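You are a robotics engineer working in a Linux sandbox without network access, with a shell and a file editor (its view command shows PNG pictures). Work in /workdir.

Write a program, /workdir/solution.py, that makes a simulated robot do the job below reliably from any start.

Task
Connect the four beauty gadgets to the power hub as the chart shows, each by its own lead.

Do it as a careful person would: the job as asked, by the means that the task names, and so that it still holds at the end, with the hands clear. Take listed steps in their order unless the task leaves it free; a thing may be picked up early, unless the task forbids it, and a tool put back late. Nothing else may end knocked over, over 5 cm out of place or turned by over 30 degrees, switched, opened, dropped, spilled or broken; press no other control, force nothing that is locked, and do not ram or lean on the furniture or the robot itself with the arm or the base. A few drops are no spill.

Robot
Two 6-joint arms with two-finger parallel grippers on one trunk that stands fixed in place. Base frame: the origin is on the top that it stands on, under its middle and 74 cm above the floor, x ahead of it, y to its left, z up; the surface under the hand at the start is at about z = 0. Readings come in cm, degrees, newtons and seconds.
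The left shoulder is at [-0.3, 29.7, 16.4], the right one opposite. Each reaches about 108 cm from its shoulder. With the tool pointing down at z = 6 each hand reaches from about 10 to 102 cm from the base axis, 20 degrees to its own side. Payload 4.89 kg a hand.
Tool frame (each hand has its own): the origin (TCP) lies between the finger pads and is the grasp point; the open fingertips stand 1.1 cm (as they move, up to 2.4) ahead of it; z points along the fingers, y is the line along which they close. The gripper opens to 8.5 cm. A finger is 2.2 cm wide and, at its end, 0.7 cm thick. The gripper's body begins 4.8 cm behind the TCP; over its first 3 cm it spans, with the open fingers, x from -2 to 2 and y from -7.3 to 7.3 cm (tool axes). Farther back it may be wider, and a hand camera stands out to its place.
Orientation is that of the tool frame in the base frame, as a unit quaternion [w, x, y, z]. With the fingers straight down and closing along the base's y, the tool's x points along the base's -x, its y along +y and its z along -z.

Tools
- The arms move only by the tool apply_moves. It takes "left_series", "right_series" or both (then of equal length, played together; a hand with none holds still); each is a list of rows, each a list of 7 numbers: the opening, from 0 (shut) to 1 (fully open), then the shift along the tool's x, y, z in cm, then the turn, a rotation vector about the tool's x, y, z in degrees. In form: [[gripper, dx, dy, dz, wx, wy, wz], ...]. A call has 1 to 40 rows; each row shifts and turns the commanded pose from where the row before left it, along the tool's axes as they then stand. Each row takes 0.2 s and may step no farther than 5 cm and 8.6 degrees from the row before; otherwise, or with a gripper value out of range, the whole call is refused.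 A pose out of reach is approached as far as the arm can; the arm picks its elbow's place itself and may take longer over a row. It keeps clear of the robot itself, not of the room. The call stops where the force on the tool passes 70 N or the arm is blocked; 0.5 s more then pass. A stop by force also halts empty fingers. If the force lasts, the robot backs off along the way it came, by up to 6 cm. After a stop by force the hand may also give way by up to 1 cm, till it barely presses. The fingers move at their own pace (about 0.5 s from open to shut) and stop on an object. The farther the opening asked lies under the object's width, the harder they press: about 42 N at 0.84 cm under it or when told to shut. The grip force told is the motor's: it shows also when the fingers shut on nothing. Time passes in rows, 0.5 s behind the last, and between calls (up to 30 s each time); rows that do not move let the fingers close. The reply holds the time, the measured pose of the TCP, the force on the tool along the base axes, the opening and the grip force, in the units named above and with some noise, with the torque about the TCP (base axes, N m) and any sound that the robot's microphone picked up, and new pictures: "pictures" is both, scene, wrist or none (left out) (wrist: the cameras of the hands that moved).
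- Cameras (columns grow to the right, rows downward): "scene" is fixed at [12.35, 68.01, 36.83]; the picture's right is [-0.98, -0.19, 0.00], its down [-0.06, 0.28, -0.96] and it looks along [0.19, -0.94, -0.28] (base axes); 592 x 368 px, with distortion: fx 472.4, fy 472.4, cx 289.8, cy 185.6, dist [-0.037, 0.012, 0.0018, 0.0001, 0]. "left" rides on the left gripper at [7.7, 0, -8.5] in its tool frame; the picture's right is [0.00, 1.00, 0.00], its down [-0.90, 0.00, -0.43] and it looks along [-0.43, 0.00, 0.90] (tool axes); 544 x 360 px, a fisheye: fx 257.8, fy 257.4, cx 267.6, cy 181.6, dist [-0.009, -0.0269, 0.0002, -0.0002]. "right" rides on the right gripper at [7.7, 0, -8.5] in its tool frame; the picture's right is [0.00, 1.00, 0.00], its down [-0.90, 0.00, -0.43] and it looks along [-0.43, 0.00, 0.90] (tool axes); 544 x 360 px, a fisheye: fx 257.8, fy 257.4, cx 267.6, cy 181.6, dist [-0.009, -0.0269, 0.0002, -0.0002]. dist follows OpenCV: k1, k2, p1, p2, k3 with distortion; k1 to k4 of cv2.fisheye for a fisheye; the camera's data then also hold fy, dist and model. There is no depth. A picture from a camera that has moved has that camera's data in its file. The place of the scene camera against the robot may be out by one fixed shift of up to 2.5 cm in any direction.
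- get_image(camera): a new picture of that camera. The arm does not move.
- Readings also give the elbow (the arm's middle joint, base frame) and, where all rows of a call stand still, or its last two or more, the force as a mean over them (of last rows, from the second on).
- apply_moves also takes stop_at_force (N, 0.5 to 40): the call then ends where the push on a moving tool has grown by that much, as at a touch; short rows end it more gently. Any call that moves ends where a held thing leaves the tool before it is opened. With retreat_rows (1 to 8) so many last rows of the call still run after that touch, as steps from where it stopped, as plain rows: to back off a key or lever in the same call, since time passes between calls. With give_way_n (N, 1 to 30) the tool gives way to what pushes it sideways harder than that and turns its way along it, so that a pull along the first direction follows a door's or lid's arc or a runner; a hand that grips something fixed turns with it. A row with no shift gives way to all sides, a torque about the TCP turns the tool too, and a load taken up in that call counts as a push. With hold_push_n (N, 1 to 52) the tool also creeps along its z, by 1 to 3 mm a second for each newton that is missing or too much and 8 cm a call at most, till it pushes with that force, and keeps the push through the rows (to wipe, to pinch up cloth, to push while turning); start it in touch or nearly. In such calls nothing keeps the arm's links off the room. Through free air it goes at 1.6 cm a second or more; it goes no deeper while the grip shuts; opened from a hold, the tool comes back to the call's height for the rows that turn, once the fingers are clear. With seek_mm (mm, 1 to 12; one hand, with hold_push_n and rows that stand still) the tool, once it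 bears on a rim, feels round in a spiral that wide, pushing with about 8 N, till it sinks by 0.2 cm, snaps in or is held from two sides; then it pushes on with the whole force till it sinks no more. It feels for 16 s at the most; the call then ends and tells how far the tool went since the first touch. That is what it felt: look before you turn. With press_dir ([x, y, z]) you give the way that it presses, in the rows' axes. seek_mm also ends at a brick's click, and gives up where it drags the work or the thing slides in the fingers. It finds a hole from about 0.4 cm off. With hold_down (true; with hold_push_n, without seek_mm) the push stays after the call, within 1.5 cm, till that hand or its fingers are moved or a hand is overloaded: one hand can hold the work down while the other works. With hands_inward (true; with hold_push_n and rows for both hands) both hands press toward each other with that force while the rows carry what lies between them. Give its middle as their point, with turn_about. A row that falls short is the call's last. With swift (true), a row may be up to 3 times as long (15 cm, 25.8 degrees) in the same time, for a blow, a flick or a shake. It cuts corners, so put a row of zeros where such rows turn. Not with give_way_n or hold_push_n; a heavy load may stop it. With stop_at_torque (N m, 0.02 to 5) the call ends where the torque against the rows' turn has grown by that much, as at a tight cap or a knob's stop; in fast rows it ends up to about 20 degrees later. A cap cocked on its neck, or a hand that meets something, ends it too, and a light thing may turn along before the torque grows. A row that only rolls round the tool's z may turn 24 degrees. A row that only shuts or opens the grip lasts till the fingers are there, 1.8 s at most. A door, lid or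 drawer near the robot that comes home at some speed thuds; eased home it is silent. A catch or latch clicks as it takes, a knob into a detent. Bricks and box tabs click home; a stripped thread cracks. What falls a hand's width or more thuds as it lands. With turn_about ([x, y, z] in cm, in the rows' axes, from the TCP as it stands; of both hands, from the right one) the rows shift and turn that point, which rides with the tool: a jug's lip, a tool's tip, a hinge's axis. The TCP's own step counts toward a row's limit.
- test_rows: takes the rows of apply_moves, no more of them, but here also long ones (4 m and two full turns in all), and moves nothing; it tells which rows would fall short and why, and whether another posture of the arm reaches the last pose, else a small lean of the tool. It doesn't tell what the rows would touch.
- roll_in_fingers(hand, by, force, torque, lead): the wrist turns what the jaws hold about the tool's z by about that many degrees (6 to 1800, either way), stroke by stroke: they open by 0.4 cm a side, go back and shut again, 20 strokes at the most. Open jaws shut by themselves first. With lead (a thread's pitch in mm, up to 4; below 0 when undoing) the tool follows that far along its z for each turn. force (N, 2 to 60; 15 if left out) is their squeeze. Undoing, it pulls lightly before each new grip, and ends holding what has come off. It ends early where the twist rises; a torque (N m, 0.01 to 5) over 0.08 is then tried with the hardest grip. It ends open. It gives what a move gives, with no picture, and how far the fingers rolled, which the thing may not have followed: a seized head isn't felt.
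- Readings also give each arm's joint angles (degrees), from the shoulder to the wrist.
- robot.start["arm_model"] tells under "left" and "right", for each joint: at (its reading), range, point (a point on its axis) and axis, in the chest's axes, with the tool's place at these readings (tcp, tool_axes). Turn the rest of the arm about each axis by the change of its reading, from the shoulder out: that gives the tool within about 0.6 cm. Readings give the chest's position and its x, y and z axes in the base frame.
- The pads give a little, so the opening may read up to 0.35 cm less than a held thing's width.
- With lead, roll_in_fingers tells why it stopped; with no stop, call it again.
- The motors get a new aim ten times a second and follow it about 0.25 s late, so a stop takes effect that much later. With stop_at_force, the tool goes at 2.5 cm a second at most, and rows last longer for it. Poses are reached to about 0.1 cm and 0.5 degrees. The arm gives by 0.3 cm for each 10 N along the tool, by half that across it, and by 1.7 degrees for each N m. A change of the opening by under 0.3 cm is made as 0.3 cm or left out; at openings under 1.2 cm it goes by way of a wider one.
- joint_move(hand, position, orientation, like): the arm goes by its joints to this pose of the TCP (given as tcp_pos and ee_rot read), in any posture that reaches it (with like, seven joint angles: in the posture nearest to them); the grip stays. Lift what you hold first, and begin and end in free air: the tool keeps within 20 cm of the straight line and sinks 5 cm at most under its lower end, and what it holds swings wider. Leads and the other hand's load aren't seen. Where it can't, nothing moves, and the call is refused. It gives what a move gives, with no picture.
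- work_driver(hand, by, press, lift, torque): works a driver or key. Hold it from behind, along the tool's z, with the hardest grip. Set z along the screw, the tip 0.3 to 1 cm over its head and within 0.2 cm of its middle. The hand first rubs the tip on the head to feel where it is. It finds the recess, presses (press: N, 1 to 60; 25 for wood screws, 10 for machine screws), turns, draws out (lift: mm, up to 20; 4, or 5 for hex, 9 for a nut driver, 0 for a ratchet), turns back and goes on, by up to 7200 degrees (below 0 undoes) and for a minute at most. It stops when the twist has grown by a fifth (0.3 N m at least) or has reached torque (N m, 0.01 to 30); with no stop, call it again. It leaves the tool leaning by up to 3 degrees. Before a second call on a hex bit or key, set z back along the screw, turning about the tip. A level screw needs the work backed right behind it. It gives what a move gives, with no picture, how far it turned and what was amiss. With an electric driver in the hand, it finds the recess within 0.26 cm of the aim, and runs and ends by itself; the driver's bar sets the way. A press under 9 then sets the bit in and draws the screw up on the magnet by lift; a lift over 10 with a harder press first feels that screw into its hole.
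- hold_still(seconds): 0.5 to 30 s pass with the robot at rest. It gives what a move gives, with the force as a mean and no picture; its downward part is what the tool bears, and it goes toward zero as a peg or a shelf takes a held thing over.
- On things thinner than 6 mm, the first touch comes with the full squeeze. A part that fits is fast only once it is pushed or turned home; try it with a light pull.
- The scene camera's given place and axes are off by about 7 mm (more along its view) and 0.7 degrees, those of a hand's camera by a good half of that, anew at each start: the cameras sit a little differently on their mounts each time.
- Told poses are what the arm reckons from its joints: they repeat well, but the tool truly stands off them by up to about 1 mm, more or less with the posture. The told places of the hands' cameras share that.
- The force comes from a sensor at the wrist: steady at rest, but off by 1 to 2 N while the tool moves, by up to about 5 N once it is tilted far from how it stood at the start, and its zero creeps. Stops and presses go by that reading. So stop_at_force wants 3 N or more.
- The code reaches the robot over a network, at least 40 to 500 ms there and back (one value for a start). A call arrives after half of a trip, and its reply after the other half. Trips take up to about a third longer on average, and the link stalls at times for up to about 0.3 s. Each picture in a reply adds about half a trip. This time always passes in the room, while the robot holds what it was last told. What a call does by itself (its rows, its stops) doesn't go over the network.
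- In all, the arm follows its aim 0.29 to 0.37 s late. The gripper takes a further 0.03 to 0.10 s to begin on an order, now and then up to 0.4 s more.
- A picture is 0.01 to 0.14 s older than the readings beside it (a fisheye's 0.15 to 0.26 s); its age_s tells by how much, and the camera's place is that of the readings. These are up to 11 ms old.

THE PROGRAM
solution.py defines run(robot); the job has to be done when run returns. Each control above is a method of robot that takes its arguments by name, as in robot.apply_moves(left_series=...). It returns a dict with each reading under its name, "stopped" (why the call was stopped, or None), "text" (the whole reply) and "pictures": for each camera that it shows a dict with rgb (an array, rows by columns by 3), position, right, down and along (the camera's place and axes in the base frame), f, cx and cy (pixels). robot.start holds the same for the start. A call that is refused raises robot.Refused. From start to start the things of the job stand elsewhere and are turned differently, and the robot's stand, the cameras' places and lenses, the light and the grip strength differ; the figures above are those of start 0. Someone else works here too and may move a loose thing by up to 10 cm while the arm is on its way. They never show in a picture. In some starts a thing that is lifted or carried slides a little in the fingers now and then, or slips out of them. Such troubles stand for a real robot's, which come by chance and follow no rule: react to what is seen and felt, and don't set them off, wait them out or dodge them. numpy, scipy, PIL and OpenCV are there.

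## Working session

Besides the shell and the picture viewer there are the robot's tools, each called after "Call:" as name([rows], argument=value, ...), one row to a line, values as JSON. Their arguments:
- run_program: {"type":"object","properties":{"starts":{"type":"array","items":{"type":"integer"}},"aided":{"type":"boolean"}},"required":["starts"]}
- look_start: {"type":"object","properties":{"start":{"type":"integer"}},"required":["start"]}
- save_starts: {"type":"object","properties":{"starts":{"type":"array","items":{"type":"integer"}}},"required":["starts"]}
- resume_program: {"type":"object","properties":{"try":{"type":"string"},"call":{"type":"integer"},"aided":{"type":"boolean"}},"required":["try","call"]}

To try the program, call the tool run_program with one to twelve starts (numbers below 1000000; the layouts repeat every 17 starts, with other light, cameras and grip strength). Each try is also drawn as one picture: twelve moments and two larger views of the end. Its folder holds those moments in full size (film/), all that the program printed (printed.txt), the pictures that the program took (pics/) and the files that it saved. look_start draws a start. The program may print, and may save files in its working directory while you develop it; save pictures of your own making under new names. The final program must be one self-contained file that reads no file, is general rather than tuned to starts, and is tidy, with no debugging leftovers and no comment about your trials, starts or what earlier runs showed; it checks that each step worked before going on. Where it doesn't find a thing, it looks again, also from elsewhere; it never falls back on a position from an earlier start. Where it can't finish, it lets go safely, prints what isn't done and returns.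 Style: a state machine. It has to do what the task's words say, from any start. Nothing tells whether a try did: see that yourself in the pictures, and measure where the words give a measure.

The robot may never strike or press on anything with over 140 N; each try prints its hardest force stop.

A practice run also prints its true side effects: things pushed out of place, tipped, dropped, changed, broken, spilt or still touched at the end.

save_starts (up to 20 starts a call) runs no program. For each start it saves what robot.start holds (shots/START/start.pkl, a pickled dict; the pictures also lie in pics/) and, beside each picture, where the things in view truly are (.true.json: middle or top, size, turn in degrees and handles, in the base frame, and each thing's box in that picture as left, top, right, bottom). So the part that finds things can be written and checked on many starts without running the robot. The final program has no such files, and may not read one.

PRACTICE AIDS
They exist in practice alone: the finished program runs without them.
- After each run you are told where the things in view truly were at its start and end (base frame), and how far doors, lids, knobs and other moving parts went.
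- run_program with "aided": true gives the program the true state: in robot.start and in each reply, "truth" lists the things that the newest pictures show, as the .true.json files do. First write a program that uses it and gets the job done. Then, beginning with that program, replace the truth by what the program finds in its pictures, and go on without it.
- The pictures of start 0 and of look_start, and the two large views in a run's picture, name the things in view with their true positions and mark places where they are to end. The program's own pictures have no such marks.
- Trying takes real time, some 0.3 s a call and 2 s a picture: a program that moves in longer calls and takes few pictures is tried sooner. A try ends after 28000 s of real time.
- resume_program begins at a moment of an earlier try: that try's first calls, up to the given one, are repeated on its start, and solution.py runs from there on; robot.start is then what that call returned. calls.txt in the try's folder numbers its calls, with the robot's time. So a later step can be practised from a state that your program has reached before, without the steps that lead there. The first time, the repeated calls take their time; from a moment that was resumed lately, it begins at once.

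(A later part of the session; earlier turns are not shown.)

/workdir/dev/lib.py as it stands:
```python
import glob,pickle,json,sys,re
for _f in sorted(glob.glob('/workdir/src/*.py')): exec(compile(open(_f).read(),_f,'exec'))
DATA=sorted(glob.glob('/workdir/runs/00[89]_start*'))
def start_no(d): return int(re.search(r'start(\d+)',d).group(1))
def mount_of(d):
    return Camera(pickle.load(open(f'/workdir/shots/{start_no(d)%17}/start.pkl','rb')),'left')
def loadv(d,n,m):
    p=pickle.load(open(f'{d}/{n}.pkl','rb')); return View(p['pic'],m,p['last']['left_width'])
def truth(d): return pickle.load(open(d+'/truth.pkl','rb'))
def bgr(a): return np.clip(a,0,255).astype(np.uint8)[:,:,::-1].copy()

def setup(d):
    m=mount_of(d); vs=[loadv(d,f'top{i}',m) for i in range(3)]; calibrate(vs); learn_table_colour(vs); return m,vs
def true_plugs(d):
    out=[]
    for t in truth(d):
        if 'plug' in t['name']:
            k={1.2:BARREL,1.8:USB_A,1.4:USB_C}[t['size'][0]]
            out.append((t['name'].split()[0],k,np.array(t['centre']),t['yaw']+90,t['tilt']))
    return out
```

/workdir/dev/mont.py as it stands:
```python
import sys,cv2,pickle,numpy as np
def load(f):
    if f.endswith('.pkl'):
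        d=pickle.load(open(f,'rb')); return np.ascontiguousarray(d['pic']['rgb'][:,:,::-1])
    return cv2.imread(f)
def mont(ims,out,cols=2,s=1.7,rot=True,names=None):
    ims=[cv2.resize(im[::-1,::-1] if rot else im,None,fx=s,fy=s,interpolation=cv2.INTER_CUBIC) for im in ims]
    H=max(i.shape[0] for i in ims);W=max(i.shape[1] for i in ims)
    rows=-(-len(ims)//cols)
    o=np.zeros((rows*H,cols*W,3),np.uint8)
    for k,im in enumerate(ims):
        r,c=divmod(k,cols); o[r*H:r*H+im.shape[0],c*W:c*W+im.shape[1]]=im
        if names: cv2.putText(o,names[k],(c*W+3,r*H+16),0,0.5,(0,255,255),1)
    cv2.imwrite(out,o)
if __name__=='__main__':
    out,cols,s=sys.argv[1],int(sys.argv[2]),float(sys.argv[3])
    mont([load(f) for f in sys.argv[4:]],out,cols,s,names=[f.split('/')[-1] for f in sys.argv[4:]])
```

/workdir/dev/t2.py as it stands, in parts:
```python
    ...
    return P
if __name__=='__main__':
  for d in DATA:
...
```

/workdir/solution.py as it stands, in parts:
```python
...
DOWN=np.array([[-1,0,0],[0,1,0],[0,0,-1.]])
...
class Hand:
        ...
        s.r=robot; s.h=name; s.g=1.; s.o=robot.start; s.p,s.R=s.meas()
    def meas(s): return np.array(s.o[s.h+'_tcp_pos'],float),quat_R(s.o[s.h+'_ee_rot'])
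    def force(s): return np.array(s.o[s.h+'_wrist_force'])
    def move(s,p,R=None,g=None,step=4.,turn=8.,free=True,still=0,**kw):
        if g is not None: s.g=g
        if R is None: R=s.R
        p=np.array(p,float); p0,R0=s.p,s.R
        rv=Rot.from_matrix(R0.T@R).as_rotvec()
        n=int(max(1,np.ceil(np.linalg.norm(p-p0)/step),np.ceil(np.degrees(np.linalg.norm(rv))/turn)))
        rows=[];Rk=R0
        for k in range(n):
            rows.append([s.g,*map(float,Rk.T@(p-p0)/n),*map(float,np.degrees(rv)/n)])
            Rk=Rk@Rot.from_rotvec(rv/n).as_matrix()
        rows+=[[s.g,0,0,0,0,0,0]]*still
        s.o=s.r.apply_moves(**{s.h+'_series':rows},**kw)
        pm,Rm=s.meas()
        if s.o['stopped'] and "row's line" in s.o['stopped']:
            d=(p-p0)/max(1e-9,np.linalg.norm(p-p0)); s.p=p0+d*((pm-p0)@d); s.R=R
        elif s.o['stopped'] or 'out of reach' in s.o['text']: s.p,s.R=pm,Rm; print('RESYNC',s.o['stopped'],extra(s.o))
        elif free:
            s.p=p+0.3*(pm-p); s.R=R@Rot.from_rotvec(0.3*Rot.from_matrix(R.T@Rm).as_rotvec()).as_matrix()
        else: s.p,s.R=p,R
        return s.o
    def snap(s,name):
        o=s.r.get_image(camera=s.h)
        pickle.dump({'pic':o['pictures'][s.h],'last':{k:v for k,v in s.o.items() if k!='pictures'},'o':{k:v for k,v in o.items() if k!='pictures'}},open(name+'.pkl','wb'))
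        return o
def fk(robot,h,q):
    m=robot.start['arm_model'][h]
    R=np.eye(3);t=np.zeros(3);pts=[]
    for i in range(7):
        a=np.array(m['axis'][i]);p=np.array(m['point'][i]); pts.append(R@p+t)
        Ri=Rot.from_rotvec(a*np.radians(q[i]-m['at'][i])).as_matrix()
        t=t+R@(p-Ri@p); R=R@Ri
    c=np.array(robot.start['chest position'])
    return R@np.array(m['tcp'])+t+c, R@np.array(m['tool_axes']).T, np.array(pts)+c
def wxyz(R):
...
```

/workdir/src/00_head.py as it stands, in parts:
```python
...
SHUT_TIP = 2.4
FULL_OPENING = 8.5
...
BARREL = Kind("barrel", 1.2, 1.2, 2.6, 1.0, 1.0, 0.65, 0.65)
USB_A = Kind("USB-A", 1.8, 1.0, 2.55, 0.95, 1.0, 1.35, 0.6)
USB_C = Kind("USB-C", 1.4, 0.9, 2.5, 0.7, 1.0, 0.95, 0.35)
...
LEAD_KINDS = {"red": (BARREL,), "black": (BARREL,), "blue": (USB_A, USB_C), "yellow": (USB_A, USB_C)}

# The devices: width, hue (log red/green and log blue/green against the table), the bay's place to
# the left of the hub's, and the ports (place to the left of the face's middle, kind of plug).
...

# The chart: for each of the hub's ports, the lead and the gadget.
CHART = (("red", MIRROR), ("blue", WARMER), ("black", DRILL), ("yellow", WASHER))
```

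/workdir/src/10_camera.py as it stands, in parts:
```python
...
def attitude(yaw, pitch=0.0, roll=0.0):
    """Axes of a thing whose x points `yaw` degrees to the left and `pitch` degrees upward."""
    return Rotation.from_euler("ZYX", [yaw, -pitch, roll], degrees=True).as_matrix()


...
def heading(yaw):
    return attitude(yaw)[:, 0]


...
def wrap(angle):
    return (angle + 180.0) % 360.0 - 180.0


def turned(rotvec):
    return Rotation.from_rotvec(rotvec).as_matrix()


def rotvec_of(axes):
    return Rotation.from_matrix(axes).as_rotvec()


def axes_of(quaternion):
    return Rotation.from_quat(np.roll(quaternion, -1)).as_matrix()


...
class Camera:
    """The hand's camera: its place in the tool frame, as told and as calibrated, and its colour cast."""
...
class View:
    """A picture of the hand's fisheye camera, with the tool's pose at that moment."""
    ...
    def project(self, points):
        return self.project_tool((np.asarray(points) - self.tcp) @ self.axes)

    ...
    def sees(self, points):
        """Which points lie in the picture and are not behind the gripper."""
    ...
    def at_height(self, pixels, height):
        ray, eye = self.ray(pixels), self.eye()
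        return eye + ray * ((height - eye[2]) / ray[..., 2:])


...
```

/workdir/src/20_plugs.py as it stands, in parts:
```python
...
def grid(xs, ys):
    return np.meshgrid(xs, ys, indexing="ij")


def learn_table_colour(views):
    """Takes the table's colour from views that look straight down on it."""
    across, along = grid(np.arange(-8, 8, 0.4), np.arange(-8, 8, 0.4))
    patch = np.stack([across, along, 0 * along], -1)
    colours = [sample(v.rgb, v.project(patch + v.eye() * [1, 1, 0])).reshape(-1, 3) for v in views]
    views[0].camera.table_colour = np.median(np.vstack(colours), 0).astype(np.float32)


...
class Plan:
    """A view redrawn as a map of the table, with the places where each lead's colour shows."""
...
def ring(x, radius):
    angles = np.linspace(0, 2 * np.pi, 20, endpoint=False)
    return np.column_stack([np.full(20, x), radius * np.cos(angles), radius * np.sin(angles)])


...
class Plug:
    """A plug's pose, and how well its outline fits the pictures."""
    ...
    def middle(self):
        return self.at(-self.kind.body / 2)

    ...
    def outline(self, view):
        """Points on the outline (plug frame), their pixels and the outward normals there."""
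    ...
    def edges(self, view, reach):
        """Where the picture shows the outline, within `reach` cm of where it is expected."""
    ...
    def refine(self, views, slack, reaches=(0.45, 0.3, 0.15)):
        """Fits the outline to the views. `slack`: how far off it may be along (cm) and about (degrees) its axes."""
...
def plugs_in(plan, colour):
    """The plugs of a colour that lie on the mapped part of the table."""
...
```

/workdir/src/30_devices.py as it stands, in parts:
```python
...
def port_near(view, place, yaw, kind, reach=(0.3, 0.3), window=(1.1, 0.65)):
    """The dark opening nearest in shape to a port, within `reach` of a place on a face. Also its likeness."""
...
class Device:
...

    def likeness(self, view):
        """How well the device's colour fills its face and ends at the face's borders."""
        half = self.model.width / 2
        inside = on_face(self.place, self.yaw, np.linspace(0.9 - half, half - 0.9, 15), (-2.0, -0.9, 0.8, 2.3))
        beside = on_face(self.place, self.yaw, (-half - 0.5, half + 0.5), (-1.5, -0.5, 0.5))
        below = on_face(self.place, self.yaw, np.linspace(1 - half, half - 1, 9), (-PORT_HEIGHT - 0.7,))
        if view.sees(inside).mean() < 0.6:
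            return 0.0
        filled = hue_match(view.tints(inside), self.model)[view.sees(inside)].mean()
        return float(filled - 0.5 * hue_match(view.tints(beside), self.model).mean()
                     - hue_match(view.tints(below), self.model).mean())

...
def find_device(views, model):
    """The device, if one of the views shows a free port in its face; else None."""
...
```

```bash
cd /workdir && python3 - <<'E'
s=open('src/00_head.py').read()
a=s.index('# The devices: width'); b=s.index('# The chart')
s=s[:a]+'''# The devices: the base's width and hue (log red/green, log blue/green, against the table), the whole
# height, how far behind the face the upper part begins, the bay's place to the left of the hub's,
# and the ports (place to the left of the face's middle, kind of plug).
Model = namedtuple("Model", "name width hue height set_back bay ports")
HUB = Model("power hub", 15.6, (-0.09, 0.19), 6.2, 0.0, 0.0,
            ((5.4, BARREL), (1.8, USB_A), (-1.8, BARREL), (-5.4, USB_A)))
MIRROR = Model("lit mirror", 9.8, (-0.09, 0.16), 20.9, 4.0, 24.3, ((0.0, BARREL),))
DRILL = Model("nail drill", 8.8, (0.30, 0.29), 18.8, 4.0, 13.7, ((0.0, BARREL),))
WARMER = Model("wax warmer", 9.2, (0.07, 0.54), 12.5, 0.8, -13.9, ((0.0, USB_C),))
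WASHER = Model("brush washer", 9.2, (-0.59, 0.04), 14.2, 1.0, -24.5, ((0.0, USB_C),))
MODELS = (HUB, MIRROR, DRILL, WARMER, WASHER)
BASE_DEPTH, BASE_HEIGHT, PORT_HEIGHT = 10.0, 6.2, 2.9

'''+s[b:]
open('src/00_head.py','w').write(s)
s=open('src/30_devices.py').read()
s=s.replace('''    def likeness(self, view):''','''    def holds(self, points, margin):
        """Which points lie in the device, or within the margin of it."""
        depth, across, _ = np.moveaxis((points - self.place) @ attitude(self.yaw), -1, 0)
        top = np.where(depth > self.model.set_back - margin, self.model.height, BASE_HEIGHT)
        return ((depth > -margin) & (depth < BASE_DEPTH + margin)
                & (np.abs(across) < self.model.width / 2 + margin) & (points[..., 2] < top + margin))

    def likeness(self, view):''')
open('src/30_devices.py','w').write(s)
E
cat > src/40_hand.py <<'E'


# ---------------------------------------------------------------- moving the hand

class Pose(namedtuple("Pose", "place yaw lean roll", defaults=(0.0,))):
    """A pose of the tool: the TCP, the heading, the fingers' lean toward it and the roll about it."""

    def axes(self):
        return attitude(self.yaw, self.lean, self.roll) @ DOWN

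    def shifted(self, by):
        return self._replace(place=self.place + by)

    def raised_to(self, height):
        return self.shifted(UP * (height - self.place[2]))


def fingertips_at(place, yaw, lean, roll=0.0):
    """The pose that puts the nearly shut fingertips at a place."""
    pose = Pose(np.asarray(place, float), yaw, lean, roll)
    return pose.shifted(-SHUT_TIP * pose.axes()[:, 2])


def hand_hull(opening):
    """Points on the outside of the fingers, the gripper's body, the camera and the wrist (tool frame)."""
    half = opening / 2
    side = [(x, half + y, z) for x in (-1.1, 1.1) for y, z in ((0, 2.4), (0.8, 2.4), (1.3, 1.0), (1.3, -0.5))]
    side += [(x, y, z) for x in (-2, 2) for y, z in ((half + 2.3, -1.3), (half / 2 + 4.4, -3.4), (7, -5.3), (7, -7.5))]
    points = side + [(x, -y, z) for x, y, z in side]
    points += [(7.7 + x, y, -8.5 + z) for x in (-2, 2.5) for y in (-2.5, 2.5) for z in (-2.5, 1.5)]
    return np.vstack([points] + [np.roll(ring(z, radius), -1, 1) for z, radius in ((-8, 4), (-13, 4), (-19, 5))])


class Hand:
    """One hand, moved through poses in the base frame. It keeps track of the pose that it was last told."""

    def __init__(self, robot, side):
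        self.robot, self.side, self.reply = robot, side, robot.start
        self.camera = Camera(robot.start, side)
        self.place, self.axes = self.measured()
        self.yaw, self.opening = 0.0, FULL_OPENING
        self.heard = ""

    def measured(self):
        return np.array(self.reply[self.side + "_tcp_pos"], float), axes_of(self.reply[self.side + "_ee_rot"])

    def force(self):
        return np.array(self.reply.get(self.side + "_mean force", self.reply[self.side + "_wrist_force"]), float)

    def width(self):
        return float(self.reply[self.side + "_width"])

    def pose(self):
        yaw, pitch, roll = Rotation.from_matrix(self.axes @ DOWN).as_euler("ZYX", degrees=True)
        return Pose(self.place, self.yaw + wrap(yaw - self.yaw), -pitch, roll)

    def path(self, goals, step, turn):
        poses, last = [], self.pose()
        for goal in goals:
            swing = np.abs(np.subtract(goal[1:], last[1:])).sum()
            count = int(max(1, np.ceil(np.linalg.norm(goal.place - last.place) / step), np.ceil(swing / turn)))
            for share in np.arange(1, count + 1) / count:
                poses.append(Pose(*(a + share * (b - a) for a, b in zip(last, goal))))
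            last = goal
        return poses

    def rows(self, poses):
        rows, place, axes = [], self.place, self.axes
        for pose in poses:
            change = np.append((pose.place - place) @ axes, np.degrees(rotvec_of(axes.T @ pose.axes())))
            rows.append([self.opening / FULL_OPENING] + change.round(5).tolist())
            place, axes = pose.place, pose.axes()
        return rows

    def reaches(self, *goals):
        rows = self.rows(self.path(goals, 60.0, 90.0))
        return "every row is in reach" in self.robot.test_rows(**{self.side + "_series": rows})["text"]

    def move(self, *goals, opening=None, step=4.0, turn=8.0, rest=0, loaded=False, **options):
        """Goes through the poses and rests there for some rows. False if it was stopped or fell short."""
        if opening is not None:
            self.opening = float(np.clip(opening, 0, FULL_OPENING))
        poses = self.path(goals, step, turn)
        poses += [poses[-1] if poses else self.pose()] * rest
        pictures, self.heard = options.pop("pictures", "none"), ""
        while poses:
            now, poses = poses[:40], poses[40:]
            self.reply = self.robot.apply_moves(**{self.side + "_series": self.rows(now)}, **options,
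                                                pictures="none" if poses else pictures)
            text = self.reply["text"]
            self.heard += " ".join(line for line in text.splitlines() if line.startswith("heard"))
            trace("call", self.reply["stopped"], [l for l in text.splitlines() if not l.startswith(("time_s", "left", "right", "chest", "stop"))]) if self.reply["stopped"] or "leant" in text or "reach" in text or "thud" in text else 0  #DBG
            place, axes = self.measured()
            if self.reply["stopped"] or "out of reach" in text:
                self.yaw = min(now, key=lambda pose: np.linalg.norm(pose.axes() - axes)).yaw
                self.place, self.axes = place, axes
                return False
            self.place, self.axes, self.yaw = now[-1].place, now[-1].axes(), now[-1].yaw
            if not loaded:
                self.place = self.place + 0.3 * (place - self.place)
                self.axes = self.axes @ turned(0.3 * rotvec_of(self.axes.T @ axes))
        return True

    def grip(self, opening):
        self.move(opening=opening, rest=2, loaded=True)
        return self.width()

    def look(self, *goals, **options):
        """Moves, comes to rest and takes a picture."""
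        self.move(*goals, rest=2, pictures="wrist", **options)
        pictures = self.reply.get("pictures") or {}
        if self.side not in pictures or self.reply["stopped"]:
            pictures = self.robot.get_image(camera=self.side)["pictures"]
        view = View(pictures[self.side], self.camera, self.width())
        keep(view)  #DBG
        return view

    def camera_at(self, place, lean):
        """The pose with the heading straight ahead that puts the camera at a place."""
        pose = Pose(np.asarray(place, float), 0.0, lean)
        return pose.shifted(-pose.axes() @ self.camera.told_place)


def tool_pose_at(robot, side, angles):
    """The TCP and the tool's quaternion at given joint angles."""
    model = robot.start["arm_model"][side]
    axes, shift = np.eye(3), np.array(robot.start["chest position"], float)
    for angle, at, axis, point in zip(angles, model["at"], model["axis"], np.array(model["point"])):
        turn = turned(np.radians(angle - at) * np.array(axis))
        shift, axes = shift + axes @ (point - turn @ point), axes @ turn
    quaternion = Rotation.from_matrix(axes @ np.array(model["tool_axes"]).T).as_quat()
    return (shift + axes @ model["tcp"]).tolist(), np.roll(quaternion, 1).tolist()
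E
cat > src/05_debug.py <<'E'
import pickle  #DBG
_N = [0]  #DBG
def trace(*a): print(f"[{_N[0]}]", *[np.round(x, 2).tolist() if isinstance(x, (np.ndarray, float, np.floating)) else x for x in a])  #DBG
def keep(v):  #DBG
    _N[0] += 1  #DBG
    d = dict(v.__dict__); d["rgb"] = v.rgb.astype(np.uint8); d["camera"] = dict(v.camera.__dict__)  #DBG
    pickle.dump(d, open(f"v{_N[0]:03d}.pkl", "wb"))  #DBG
E
cat > src/50_job.py <<'E'


# ---------------------------------------------------------------- the job

LEAN = 15.0            # of the fingers, while they hold a plug
HOLD_AT = -1.45        # where the fingertips hold a plug, from the front of its body
SIDE_GAP = 0.45        # between each open finger and the plug
CARRY_HEIGHT = 5.2     # of the fingertips
MOST_PUSH = 55.0       # N
STIFFNESS = 26.0       # N/cm, of the arm behind a plug
PARKED = [15.0, -5.0, 0.0, 45.0, 100.0, 90.0, 0.0]
SEARCH = ((0, 0), (0, 0.16), (0, -0.16), (0.16, 0), (-0.16, 0), (0, 0.32), (0, -0.32))


class End:
    """One end of a connection: a port and the lead that belongs in it."""

    def __init__(self, colour, model, number):
        self.colour, self.model, self.number = colour, model, number
        self.kind = model.ports[number][1]
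        self.seated = None
        self.tries = 0

    def __str__(self):
        port = f"port {self.number + 1} of the " if self.model is HUB else "the "
        return f"the {self.colour} lead in {port}{self.model.name}"


def clutter(plan, plug, along):
    """How much cord lies where the open fingers would stand, at this place along the plug (0 to 1)."""
    half = plug.kind.width / 2
    xs, ys = grid(along + np.arange(-1.3, 1.31, CELL), np.arange(-1, 1.01, 0.05) * (half + SIDE_GAP + 0.85))
    points = plug.place + np.stack([xs, ys, 0 * xs], -1) @ attitude(plug.yaw()).T
    own = plan.at(plan.masks[plug.colour], points)
    foreign = plan.at(plan.leads, points) - own
    return float(np.mean(foreign * (np.abs(ys) > half - 0.2) + own * (np.abs(ys) > half + 0.4)))


def way_in(plan, plug):
    """Where along the plug the fingers can come down, to slide to their hold from there; else None."""
    for along in sorted(np.arange(-6, 5.1, 0.5), key=lambda shift: abs(shift + 0.4) if shift else 0):
        if clutter(plan, plug, HOLD_AT + along) < 0.008:
            return HOLD_AT + along
    return None


class Job:
    """The state machine. Each state is a method that returns the next state, or None at the end."""

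    def __init__(self, robot):
        self.robot, self.hand = robot, Hand(robot, "left")
        self.ends = [End(colour, *port) for number, (colour, gadget) in enumerate(CHART)
                     for port in ((HUB, number), (gadget, 0))]
        self.devices = {}
        self.loose = []
        self.end = self.plug = self.held = None

    def run(self):
        state = self.make_room
        for _ in range(600):
            state = state()
            if state is None:
                break
        self.finish()

    # ---- where things are

    def front(self):
        return self.devices[HUB].place[0]

    def port(self, end):
        return self.devices[end.model].port(end.number)

    def open_ends(self, colour=None):
        return [end for end in self.ends if end.seated is None and colour in (None, end.colour)]

    def is_clear(self, pose, opening):
        points = pose.place + hand_hull(opening) @ pose.axes().T
        return not any(device.holds(points, 0.25).any() for device in self.devices.values())

    def rise(self, height):
        """The poses that take the hand up to a height before it travels."""
        pose = self.hand.pose()
        return [pose.raised_to(height)] if pose.place[2] < height - 1 else []

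    def look_down(self, x, y, height):
        """Looks down from above a place and notes the loose plugs that lie around it."""
        pose = self.hand.camera_at([min(x, self.front() - 11), y, height], -15.0)
        view = self.hand.look(*self.rise(10), pose, opening=FULL_OPENING) if self.hand.opening == FULL_OPENING else None
        if view is None:
            self.hand.move(*self.rise(10), rest=1)
            view = self.hand.look(pose, opening=FULL_OPENING)
        return self.note_plugs(view)

    def note_plugs(self, view):
        reach = 0.62 * view.eye()[2]
        plan = Plan(view, view.eye(), reach + 4, self.front() - 0.3)

        def aside(plug, plan):
            return np.abs(plug.middle() - plan.view.eye())[:2].max() / plan.view.eye()[2]

        def shown(plug):
            return aside(plug, plan) < 0.62 and view.sees(np.array([plug.at(1), plug.at(-4)])).all()

        self.loose = [plug for plug in self.loose if not shown(plug) or aside(plug, plug.plan) + 0.15 < aside(plug, plan) and plug.fresh]
        for colour in LEAD_KINDS:
            for plug in plugs_in(plan, colour):
                taken = [other.middle() for other in self.loose if other.colour == colour]
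                taken += [view.at_height(view.project(end.seated.middle()), 0.5)
                          for end in self.ends if end.seated and end.colour == colour]
                if plug.fit > 0.35 and shown(plug) and all(np.linalg.norm(plug.middle() - p) > 1.3 for p in taken):
                    plug.plan, plug.fresh = plan, True
                    self.loose.append(plug)
        return plan

    # ---- states

    def make_room(self):
        """Takes the right arm up and out of the way: the left one reaches everything."""
        right = Hand(self.robot, "right")
        self.hand.move(Pose(np.array([32.0, 10.0, 32.0]), 0.0, 0.0))
        right.move(Pose(np.array([42.0, right.place[1], 45.0]), 0.0, 0.0))
        position, orientation = tool_pose_at(self.robot, "right", PARKED)
        self.robot.joint_move(hand="right", position=position, orientation=orientation, like=PARKED)
        return self.calibrate

    def calibrate(self):
        views = [self.hand.look(self.hand.camera_at([26.0, y, 31.0], -15.0)) for y in (10.0, -12.0, -30.0)]
        misfit = calibrate(views)
        learn_table_colour(views)
        trace("calibrate", misfit, self.hand.camera.error)  #DBG
        return self.find_devices

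    def find_devices(self):
        views = [self.hand.look(*self.rise(15), Pose(np.array([28.0, y, 15.0]), 0.0, 22.0), opening=FULL_OPENING)
                 for y in (-34.0, -14.0, 8.0)]
        for model in MODELS:
            device = find_device(views, model)
            trace(model.name, device and (device.place.round(2), round(device.yaw, 1), round(device.score, 2)))  #DBG
            if device:
                self.devices[model] = device
        return self.survey if HUB in self.devices else None

    def survey(self):
        """Finds the loose plugs all over the table."""
        ys = self.devices[HUB].place[1] + np.array([20.0, 0.0, -20.0])
        self.loose = []
        for y in sorted(ys, key=lambda y: y * np.sign(ys[1] - self.hand.place[1] + 1e-6)):
            self.look_down(26.0, y, 31.0)
        trace("loose", *[f"{p.colour[:3]}{p.kind.name[-1]}({p.place[0]:.0f},{p.place[1]:.0f},{p.yaw():.0f})f{p.fit:.1f}w{way_in(p.plan, p)}" for p in self.loose])  #DBG
        return self.choose

    def plugs_for(self, end):
        plugs = [plug for plug in self.loose if plug.colour == end.colour]
        return [plug for plug in plugs if plug.kind is end.kind] or plugs

    def trouble(self, end, plug):
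        """How unwelcome it is to take this plug to this port next."""
        way = way_in(plug.plan, plug)
        cost = 30 * end.tries + (25 if way is None else 0 if way == HOLD_AT else 8) + 10 * (1 - plug.fit)
        mates = [other for other in self.loose if other.colour == plug.colour and other is not plug]
        if len(self.open_ends(end.colour)) == 2:
            cost += 12 + sum(0.25 * np.linalg.norm(mate.place - self.port(end)) for mate in mates)
            cost += sum(6 for mate in mates if way_in(mate.plan, mate) != HOLD_AT)
        first, second = (self.port(other) for other in self.ends if other.colour == end.colour)
        for other in self.loose:
            offset = other.middle() - (first + second) / 2 + [6.0, 0, 0]
            if other.colour != end.colour and np.hypot(*offset[:2]) < abs(first[1] - second[1]) / 2 + 3.5:
                cost += 4
        return cost

    def choose(self):
        choices = [(end, plug) for end in self.open_ends() if end.model in self.devices and end.tries < 4
                   for plug in self.plugs_for(end)]
        if not choices:
            return None
        self.end, self.plug = min(choices, key=lambda choice: self.trouble(*choice))
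        self.end.tries += 1
        trace("== chose", str(self.end), self.plug.place)  #DBG
        return self.inspect

    def inspect(self):
        """Looks at the chosen plug from above and then from the pose over it in which it is taken."""
        was = self.plug.middle()
        for plug in self.loose:
            plug.fresh = False
        plan = self.look_down(was[0] - 2, was[1], 22.0)
        plugs = [plug for plug in self.plugs_for(self.end) if plug.plan is plan]
        if not plugs:
            return self.survey
        plug = self.plug = min(plugs, key=lambda plug: np.linalg.norm(plug.middle() - was))
        plug.kind = self.end.kind
        yaw = (plug.yaw() + 225) % 360 - 225
        view = self.hand.look(fingertips_at(plug.at(HOLD_AT) * [1, 1, 0] + 5.5 * UP, yaw, LEAN),
                              opening=plug.kind.width + 2 * SIDE_GAP)
        before = plug.place  #DBG
        plug.refine([plan.view, view], np.array([1.0, 1.0, 0.3, 10.0, 5.0, 20.0]))
        trace("plug", plug.place, plug.place - before, "ypr", Rotation.from_matrix(plug.axes).as_euler("ZYX", degrees=True), "fit", plug.fit, "way", way_in(plan, plug))  #DBG
        return self.grasp if plug.fit > 0.35 else self.survey

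    def grasp(self):
        hand, plug = self.hand, self.plug
        if abs(plug.middle()[2] - plug.kind.height / 2) < 0.17 and abs(plug.pitch()) < 4:
            plug.place, plug.axes = plug.place * [1, 1, 0] + UP * plug.kind.height / 2, attitude(plug.yaw())
        yaw = (plug.yaw() + 225) % 360 - 225
        along = way_in(plug.plan, plug)
        along = HOLD_AT if along is None else along
        height = 0.42 + max(0.0, plug.at(HOLD_AT)[2] - plug.kind.height / 2 - 0.1)
        hold = fingertips_at(plug.at(HOLD_AT) * [1, 1, 0] + height * UP, yaw, LEAN)
        down = hold.shifted(heading(yaw) * (along - HOLD_AT)).raised_to(hold.place[2] + 0.42 - height)
        hand.move(down.shifted(2 * UP), step=2.5)
        landed = hand.move(down, hold, step=0.5, rest=1, stop_at_force=8)
        width = hand.grip(0.0)
        place, axes = hand.measured()
        tilt = attitude(hand.pose().yaw, plug.pitch())
        self.held = Plug(plug.colour, plug.kind, (plug.place - place) @ axes * [1, 0, 1], axes.T @ tilt)
        trace("grasp", landed, "width", width, "held", self.held.place)  #DBG
        self.loose.remove(plug)
        if abs(width - plug.kind.width + 0.03) > 0.14:
            hand.grip(plug.kind.width + 2 * SIDE_GAP)
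            return self.survey
        return self.carry

    def pose_for(self, place, yaw):
        """The tool's pose that puts the held plug at a place, level and with a given heading."""
        lean = np.degrees(np.arctan2(self.held.axes[2, 0], -self.held.axes[0, 0]))
        pose = Pose(np.asarray(place, float), yaw, float(lean))
        return pose.shifted(-pose.axes() @ self.held.place)

    def held_plug(self):
        place, axes = self.hand.measured()
        return Plug(self.held.colour, self.held.kind, place + axes @ self.held.place, axes @ self.held.axes)

    def before_port(self, gap, across=0.0, up=0.0):
        """The tool's pose with the plug's tip this far in front of its port."""
        yaw = self.devices[self.end.model].yaw
        return self.pose_for(self.port(self.end) + attitude(yaw) @ [-gap - self.held.kind.tip, across, up], yaw)

    def carry(self):
        hand, end = self.hand, self.end
        start, goal = hand.pose(), self.before_port(1.1)
        lifted = start.shifted(UP * CARRY_HEIGHT - heading(start.yaw))
        over = goal.shifted(-2 * heading(goal.yaw)).raised_to(lifted.place[2])
        hand.move(start.shifted(UP * 0.8 - heading(start.yaw)), lifted, over, step=2.5)
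        view = hand.look(goal, step=1.2)
        plug = self.held_plug()
        before = plug.place  #DBG
        plug.refine([view], np.array([0.15, 0.3, 0.1, 1.0, 2.0, 1.0]), (0.3, 0.2, 0.15))
        device = self.devices[end.model]
        port, likeness = port_near(view, self.port(end), device.yaw, end.kind, (0.3, 0.6), (end.kind.width / 2 - 0.05, 0.5))
        port = view.at_height(view.project(port), PORT_HEIGHT)
        trace("carried width", hand.width(), "shift", plug.place - before, "pitch", plug.pitch(), "fit", plug.fit, "port", port, port - self.port(end), likeness)  #DBG
        if hand.width() < end.kind.width - 0.3:
            hand.grip(2.0)
            return self.survey
        if likeness > 0.5:
            device.place = device.place + port - self.port(end)
        return self.insert

    def depth(self):
        """How far the held plug's tip is behind the device's face."""
        yaw = self.devices[self.end.model].yaw
        return float((self.held_plug().at(self.held.kind.tip) - self.port(self.end)) @ heading(yaw))

    def insert(self):
        hand, end = self.hand, self.end
        into = heading(self.devices[end.model].yaw)
        for across, up in SEARCH:
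            ready = self.before_port(0.35, across, up)
            hand.move(ready, step=0.5, rest=1)
            aim = ready.shifted(into * 0.75)
            for _ in range(9):
                hand.move(aim, step=0.25, rest=2, loaded=True)
                force = hand.force()
                push = -float(force @ into)
                trace("   push", round(self.depth(), 2), force, self.held_plug().at(end.kind.tip)[1:] - self.port(end)[1:], hand.heard)  #DBG
                if "snap" in hand.heard:
                    return self.release
                if push > MOST_PUSH - 3 or push > 13 and self.depth() < 0.25:
                    break
                aim = aim.shifted(into * min(0.45, (MOST_PUSH - push) / STIFFNESS) + (force + push * into) / 70)
        hand.move(self.before_port(3.0))
        hand.move(hand.pose().shifted(-2.2 * UP))
        hand.grip(end.kind.width + 1)
        return self.survey

    def release(self):
        hand, end = self.hand, self.end
        end.seated = self.held_plug()
        hand.move(hand.pose()._replace(place=hand.measured()[0]), step=0.5, rest=1, loaded=True)
        hand.grip(end.kind.width + 0.8)
        pose = hand.pose()
        hand.move(pose.shifted(-2.5 * pose.axes()[:, 2]), step=1.0)
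        self.held = None
        return self.choose if self.open_ends(end.colour) and False else self.survey if self.open_ends() else None

    def finish(self):
        self.hand.move(*self.rise(15), Pose(np.array([28.0, -8.0, 22.0]), 0.0, 0.0))
        for end in self.open_ends():
            print("Not done:", end)


def run(robot):
    Job(robot).run()
E
cat > dev/build.py <<'E'
import glob,sys
s=''.join(open(f).read() for f in sorted(glob.glob('/workdir/src/*.py')))
if 'final' in sys.argv: s=''.join(l for l in s.splitlines(True) if not l.rstrip().endswith('#DBG'))
open('/workdir/solution.py','w').write(s); compile(s,'s','exec'); print(len(s.splitlines()),'lines')
E
cat >> dev/lib.py <<'E'
def V(run,n):
    d=pickle.load(open(f'{run}/v{n:03d}.pkl','rb')); v=View.__new__(View); v.__dict__.update(d)
    c=Camera.__new__(Camera); c.__dict__.update(d['camera']); v.camera=c; v.rgb=v.rgb.astype(np.float32); return v
E
cat > dev/vm.py <<'E'
import sys,pickle,numpy as np
sys.path.insert(0,'/workdir/dev')
from mont import mont
# vm.py cols scale run:n,n,n run:n ...
ims=[];names=[]
for a in sys.argv[3:]:
    r,ns=a.split(':')
    import glob; r=glob.glob(f'/workdir/runs/{r}')[0]
    for n in ns.split(','):
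        f=sorted(glob.glob(r+'/v*.pkl'))[-1] if n=='e' else f'{r}/v{int(n):03d}.pkl'
        ims.append(np.ascontiguousarray(pickle.load(open(f,'rb'))['rgb'][:,:,::-1])); names.append(r.split('/')[-1]+' '+f[-7:-4])
mont(ims,'/workdir/view/m.png',int(sys.argv[1]),float(sys.argv[2]),names=names)
E
python3 dev/build.py
```

```text
974 lines
```

Call:
run_program(starts=[0])

```text
start 0: the program ran to its end; ended at 401 s after 194 calls; force stops 0; side effects: none; picture: runs/010_start0/film.png
truly, at the start (base frame, cm): red lead middle [20.2, -3.4, 0.2]; red plug middle [31.1, -5.7, 0.6], turned -84.0 degrees; red plug middle [30.3, 1.1, 0.6], turned -84.0 degrees; blue lead middle [21.2, 10.3, 0.2]; blue plug middle [30.6, 16.0, 0.5], turned -77.0 degrees; blue plug middle [32.0, 9.4, 0.5], turned -77.0 degrees; black lead middle [21.9, -31.9, 0.2]; black plug middle [32.9, -31.5, 0.6], turned -70.0 degrees; black plug middle [30.6, -25.1, 0.6], turned -70.0 degrees; yellow lead middle [22.6, -18.0, 0.2]; yellow plug middle [32.8, -13.7, 0.5], turned -85.0 degrees; yellow plug middle [33.2, -20.5, 0.5], turned -85.0 degrees; brush washer middle [47.5, -33.0, 7.1], turned -90.0 degrees; nail drill middle [47.5, 5.2, 9.4], turned -90.0 degrees; lit mirror middle [47.5, 15.8, 10.5], turned -90.0 degrees; wax warmer middle [47.5, -22.4, 6.3], turned -90.0 degrees
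truly, at the end (base frame, cm): red lead middle [33.4, 3.0, 2.8]; red plug middle [41.3, -3.1, 3.0], turned -89.0 degrees; red plug middle [41.2, 15.8, 3.0], turned -89.0 degrees; blue lead middle [34.2, -10.5, 2.7]; blue plug middle [41.2, -6.7, 3.0], turned -90.0 degrees; blue plug middle [41.0, -22.2, 3.0], turned -97.0 degrees; black lead middle [33.9, -6.4, 1.9]; black plug middle [41.2, 5.2, 2.9], turned -89.0 degrees; black plug middle [41.3, -10.3, 3.0], turned -90.0 degrees; yellow lead middle [32.6, -22.4, 1.3]; yellow plug middle [41.2, -13.8, 2.9], turned -91.0 degrees; yellow plug middle [41.1, -33.0, 3.0], turned -89.0 degrees; power hub middle [47.6, -8.5, 3.1], turned -90.0 degrees; wax warmer middle [47.6, -22.4, 6.3], turned -90.0 degrees; nail drill middle [47.6, 5.2, 9.4], turned -90.0 degrees; lit mirror middle [47.6, 15.8, 10.5], turned -90.0 degrees
0.9 [-24.57, -0.3, 3.3] [0.02, -0.0] heard: snap
[44] loose bluC(31,9,96)f0.9w-1.95 blal(32,-25,20)f0.8w-1.45 blal(33,-32,19)f0.4w-2.45
[44] == chose the black lead in port 3 of the power hub [31.75, -24.77, 0.6]
[46] plug [31.79, -24.72, 0.6] [-0.01, -0.02, -0.0] ypr [20.07, 2.15, 58.94] fit 0.88 way -1.45
[46] grasp True width 1.16 held [-1.46, -0.0, 2.6]
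[47] carried width 1.16 shift [-0.0, 0.17, -0.03] pitch -2.25 fit 0.43 port [42.63, -10.28, 2.9] [0.03, 0.0, 0.0] 0.92
[47]    push 0.11 [-7.77, -0.18, 0.04] [0.0, -0.0] 
[47]    push 0.11 [-19.76, 1.38, 2.52] [0.01, 0.01] 
[47]    push 0.15 [-6.32, 0.07, 0.06] [-0.02, 0.12] 
[47]    push 0.35 [-12.76, 1.81, -0.13] [0.02, 0.09] 
[47]    push 0.75 [-18.32, 2.36, 1.8] [0.04, 0.07] 
[47]    push 0.91 [-22.35, -0.63, 1.06] [0.04, 0.06] heard: snap
[50] loose blal(34,-33,-40)f0.8w-6.95 bluA(43,-7,-1)f0.4w-1.45 yelC(33,-14,19)f0.4w-1.45 bluC(31,9,95)f0.9w-1.95
[50] == chose the black lead in the nail drill [34.4, -32.55, 0.6]
[52] plug [34.58, -32.57, 0.48] [0.03, -0.01, -0.12] ypr [-39.27, -0.44, 26.04] fit 0.73 way -6.95
[52] grasp True width 1.16 held [-1.47, -0.0, 2.59]
[53] carried width 1.16 shift [-0.04, 0.16, -0.03] pitch -1.04 fit 0.41 port [42.46, 5.18, 2.9] [0.1, 0.02, 0.0] 0.94
[53]    push 0.25 [-5.37, 0.55, 0.4] [-0.0, -0.0] 
[53]    push 0.6 [-8.52, 1.06, 1.76] [0.01, 0.03] 
[53]    push 0.89 [-12.84, 0.67, 1.97] [0.05, 0.03] 
[53]    push 1.17 [-18.72, -0.47, 2.85] [0.03, 0.03] heard: snap
[56] loose bluC(31,9,96)f0.9w-1.95
[56] == chose the blue lead in the wax warmer [30.68, 9.26, 0.45]
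[58] plug [30.74, 9.32, 0.89] [-0.03, 0.05, 0.44] ypr [95.83, 0.05, -0.89] fit 0.79 way -1.95
[58] grasp True width 1.4 held [-1.44, -0.0, 2.65]
[59] carried width 1.4 shift [0.03, 0.01, -0.45] pitch -0.8 fit 0.39 port [42.51, -22.39, 2.9] [0.11, 0.02, 0.0] 0.97
[59]    push -0.04 [-10.21, -0.26, 0.57] [-0.05, -0.03] 
[59]    push 0.07 [-19.21, 1.92, 1.77] [-0.04, -0.01] 
[59]    push 0.05 [-8.11, 2.39, 0.64] [-0.06, 0.09] 
[59]    push 0.06 [-21.18, 2.0, 2.41] [-0.06, 0.09] 
[59]    push 0.06 [-6.64, 0.15, 0.2] [-0.02, -0.18] 
[59]    push 0.07 [-20.78, 2.22, 2.21] [-0.02, -0.18] 
[59]    push 0.06 [-6.96, 1.01, 0.43] [0.13, -0.07] 
[59]    push 0.07 [-21.31, 1.59, 2.02] [0.12, -0.07] 
[59]    push 0.05 [-8.23, 3.02, 0.39] [-0.18, -0.04] 
[59]    push 0.05 [-20.89, 2.26, 2.01] [-0.18, -0.05] 
[59]    push 0.2 [-5.38, 1.27, -0.67] [-0.03, 0.33] 
[59]    push 0.59 [-8.43, 1.77, -0.37] [0.03, 0.35] heard: snap
```

View /workdir/runs/010_start0/film.png

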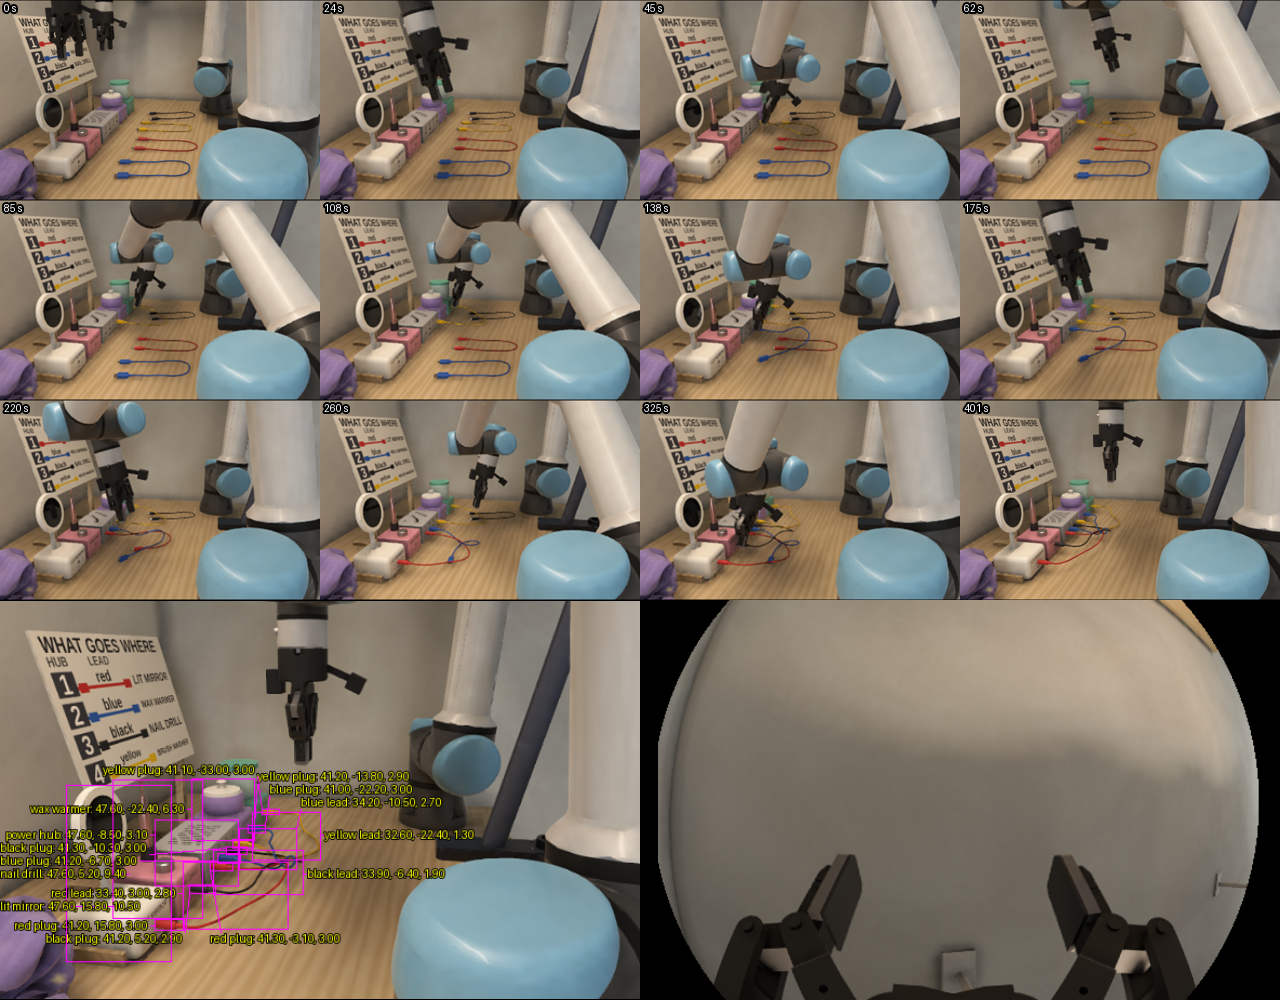

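```bash
cd /workdir; wc -l src/*; cut -c1-190 runs/010_start0/printed.txt | head -64
```

```text
   39 src/00_head.py
    7 src/05_debug.py
  182 src/10_camera.py
  193 src/20_plugs.py
  117 src/30_devices.py
  132 src/40_hand.py
  304 src/50_job.py
  974 total
[3] calibrate 0.11 [-0.32, 0.33, -0.13, 0.06, 0.02, -0.32]
[6] power hub (array([42.37, -8.54,  2.9 ]), 0.1, 1.98)
[6] lit mirror (array([42.37, 15.72,  2.9 ]), 0.3, 1.84)
[6] nail drill (array([42.36,  5.16,  2.9 ]), 0.3, 1.94)
[6] wax warmer (array([ 42.4 , -22.42,   2.9 ]), 0.6, 1.88)
[6] brush washer (array([ 42.36, -33.07,   2.9 ]), -0.1, 1.95)
[9] loose bluA(32,16,13)f0.8w-1.45 bluC(33,10,11)f0.8w-1.45 redl(32,-6,6)f0.9w-1.45 redl(31,1,7)f0.8w-1.45 yelA(34,-14,5)f0.9w-1.45 blal(34,-31,21)f0.8w-1.45 blal(32,-25,20)f0.8w-1.45 yelC(3
[9] == chose the yellow lead in port 4 of the power hub [33.96, -13.69, 0.5]
[11] plug [34.04, -13.65, 0.36] [-0.01, 0.03, -0.13] ypr [4.63, 6.52, 2.55] fit 0.88 way -1.45
[11] grasp True width 1.8 held [-1.37, 0.0, 2.8]
[12] carried width 1.8 shift [0.4, 0.02, -0.2] pitch 3.15 fit 0.81 port [42.54, -13.91, 2.9] [0.16, 0.03, 0.0] 0.98
[12]    push 0.23 [-6.21, 0.08, -2.15] [-0.05, -0.14] 
[12]    push 0.39 [-15.03, 2.57, -1.42] [-0.06, -0.16] 
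[12]    push 0.43 [-23.62, 2.49, 1.84] [-0.05, -0.14] 
[12]    push 0.71 [-27.69, 3.06, 2.8] [-0.02, -0.15] 
[12]    push 0.91 [-35.42, 2.4, 2.39] [0.03, -0.14] heard: snap
[15] loose blal(32,-25,20)f0.8w-1.45 blal(34,-31,21)f0.8w-1.45 yelC(34,-21,4)f0.9w-1.45 redl(32,-6,6)f0.9w-1.45 redl(32,1,6)f0.8w-1.45 bluA(32,16,13)f0.8w-1.45 bluC(33,10,13)f0.9w-1.45
[15] == chose the yellow lead in the brush washer [34.49, -20.5, 0.45]
[17] plug [34.62, -20.4, 0.34] [-0.0, 0.03, -0.11] ypr [4.51, 3.13, 1.34] fit 0.91 way -1.45
[17] grasp True width 1.4 held [-1.38, 0.0, 2.74]
[18] carried width 1.4 shift [0.18, 0.01, -0.22] pitch -1.74 fit 0.58 port [42.53, -32.99, 2.9] [0.17, 0.08, 0.0] 0.96
[18]    push 0.06 [-7.14, 2.0, 2.86] [-0.04, 0.06] 
[18]    push 0.17 [-14.77, 2.49, 4.26] [-0.05, 0.05] 
[18]    push 0.09 [-6.01, 0.7, 0.54] [-0.06, 0.06] 
[18]    push 0.18 [-13.76, 2.49, 0.4] [-0.02, 0.09] 
[18]    push 0.07 [-6.19, 0.29, 0.33] [-0.02, -0.16] 
[18]    push 0.08 [-18.35, 1.64, 1.95] [-0.02, -0.16] 
[18]    push 0.08 [-6.13, 0.26, -0.11] [0.07, -0.05] 
[18]    push 0.33 [-12.26, 0.37, 0.64] [0.05, -0.04] 
[18]    push 0.67 [-16.59, 0.06, 0.93] [0.04, -0.02] heard: snap
[21] loose blal(32,-25,21)f0.8w-1.45 blal(33,-31,19)f0.5w-2.45 redl(32,-6,6)f0.9w-1.45 yelC(27,-26,125)f0.4w-3.45 redl(31,1,6)f0.8w-1.45 bluA(32,16,13)f0.8w-1.45 bluC(33,10,12)f0.9w-1.45
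[21] == chose the blue lead in port 2 of the power hub [31.75, 16.25, 0.5]
[23] plug [31.87, 16.32, 0.28] [0.04, 0.02, -0.21] ypr [13.54, 2.7, 0.99] fit 0.79 way -1.45
[23] grasp True width 1.8 held [-1.4, 0.0, 2.69]
[24] carried width 1.8 shift [0.27, 0.01, -0.29] pitch -2.09 fit 0.59 port [42.62, -6.69, 2.9] [0.09, 0.02, 0.0] 0.98
[24]    push 0.28 [-3.98, 0.32, 2.58] [0.01, 0.1] 
[24]    push 0.57 [-9.22, 1.55, 3.53] [0.0, 0.13] 
[24]    push 0.87 [-13.5, -0.18, 2.32] [-0.02, 0.11] heard: snap
[27] loose bluC(34,9,51)f0.9w-1.45 redl(32,1,10)f0.8w-1.45 redl(32,-6,7)f0.9w-2.95 bluA(42,-7,-0)f0.4w-1.45 blal(32,-25,20)f0.8w-1.45 blal(33,-31,20)f0.4w-2.45
[27] == chose the blue lead in the wax warmer [33.71, 9.04, 0.45]
[29] plug [33.84, 9.08, 0.83] [0.06, 0.03, 0.38] ypr [49.93, -2.89, -2.09] fit 0.35 way -1.45
[29] grasp True width 0.92 held [-1.43, -0.0, 2.54]
[32] loose bluC(34,9,50)f0.8w-1.45 redl(31,1,10)f0.8w-0.95 redl(32,-6,6)f0.9w-2.95 blal(32,-25,21)f0.8w-1.45 blal(33,-31,21)f0.4w-2.45
[32] == chose the red lead in port 1 of the power hub [32.24, -5.59, 0.6]
[34] plug [32.33, -5.57, 0.6] [0.01, -0.03, 0.0] ypr [5.88, 1.51, 20.07] fit 0.87 way -3.45
[34] grasp True width 1.16 held [-1.47, -0.0, 2.54]
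[35] carried width 1.16 shift [0.24, -0.01, -0.2] pitch -2.75 fit 0.37 port [42.58, -3.08, 2.9] [-0.02, 0.01, 0.0] 0.96
[35]    push 0.13 [-7.28, 0.47, 1.0] [-0.04, -0.03] 
[35]    push 0.58 [-8.1, 2.79, 3.23] [0.03, 0.06] 
[35]    push 0.97 [-8.86, 2.2, 4.29] [0.02, 0.08] heard: snap
[38] loose bluC(34,9,57)f0.8w-1.45 redl(32,2,22)f0.8w0.050000000000000044 bluC(24,-6,-127)f0.5wNone blal(32,-25,20)f0.8w-1.45 blal(34,-31,20)f0.6w-3.45
[38] == chose the red lead in the lit mirror [31.67, 1.83, 0.6]
[40] plug [31.76, 1.89, 0.65] [-0.0, -0.02, 0.05] ypr [21.77, 1.63, 21.76] fit 0.92 way 0.05
[40] grasp True width 1.12 held [-1.47, -0.0, 2.62]
[41] carried width 1.12 shift [0.31, -0.01, -0.18] pitch -2.89 fit 0.38 port [42.54, 15.79, 2.9] [0.17, 0.07, 0.0] 0.94
[41]    push 0.04 [-10.31, 1.2, 2.38] [-0.04, -0.02] 
[41]    push 0.39 [-14.71, 0.37, 3.65] [0.0, -0.01] 
[41]    push 0.48 [-22.17, 1.67, 3.2] [-0.0, -0.03] 
[41]    push 0.9 [-24.57, -0.3, 3.3] [0.02, -0.0] heard: snap
[44] loose bluC(31,9,96)f0.9w-1.95 blal(32,-25,20)f0.8w-1.45 blal(33,-32,19)f0.4w-2.45
[44] == chose the black lead in port 3 of the power hub [31.75, -24.77, 0.6]
[46] plug [31.79, -24.72, 0.6] [-0.01, -0.02, -0.0] ypr [20.07, 2.15, 58.94] fit 0.88 way -1.45
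[46] grasp True width 1.16 held [-1.46, -0.0, 2.6]
[47] carried width 1.16 shift [-0.0, 0.17, -0.03] pitch -2.25 fit 0.43 port [42.63, -10.28, 2.9] [0.03, 0.0, 0.0] 0.92
```

```bash
cd /workdir && cat > dev/t11.py <<'E'
exec(open('dev/lib.py').read())
R='runs/010_start0'
def crop(v,p,S=6,half=42):
    im=bgr((v.rgb/255)**0.75*255); c=v.project(p.at(-1.6)).astype(int)
    big=cv2.resize(im,None,fx=S,fy=S,interpolation=cv2.INTER_CUBIC)
    pts,px,n=p.outline(v); _,f,_,tr=p.edges(v,0.2)
    for a,b,t in zip(px,f,tr):
        cv2.circle(big,tuple(np.round((a+0.5)*S-0.5).astype(int)),2,(255,255,255),-1)
        if t>0.5: cv2.circle(big,tuple(np.round((b+0.5)*S-0.5).astype(int)),2,(0,255,0),-1)
    return big[(c[1]-half)*S:(c[1]+half)*S,(c[0]-26)*S:(c[0]+26)*S][::-1,::-1]
def lying(c,k,cen,yaw): return Plug(c,k,np.array(cen)+heading(yaw)*(k.body+k.relief-k.tip)/2,attitude(yaw))
def held(v,c,k): return Plug(c,k,v.tcp+v.axes@[-1.46,0,2.4+0.39-(k.height/2-0.42)/0.966],attitude(0))
if __name__=='__main__':
  a=[crop(V(R,11),lying('yellow',USB_A,[32.8,-13.7,.5],5)),crop(V(R,17),lying('yellow',USB_C,[33.2,-20.5,.45],5)),crop(V(R,23),lying('blue',USB_A,[30.6,16,.5],13)),crop(V(R,34),lying('red',BARREL,[31.1,-5.7,.6],6)),crop(V(R,46),lying('black',BARREL,[30.6,-25.1,.6],20)),crop(V(R,29),Plug('blue',USB_C,[33.84,9.08,0.7],attitude(50,0,90)))]
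  b=[crop(V(R,n),held(V(R,n),c,k)) for n,c,k in [(12,'yellow',USB_A),(18,'yellow',USB_C),(24,'blue',USB_A),(35,'red',BARREL),(47,'black',BARREL),(59,'blue',USB_C)]]
  cv2.imwrite('view/o.png',np.vstack([np.hstack(a),np.hstack(b)]))
E
python3 dev/t11.py; python3 dev/vm.py 3 1.15 010_start0:26,28,37,43,55,57
```

```text
(no output)
```

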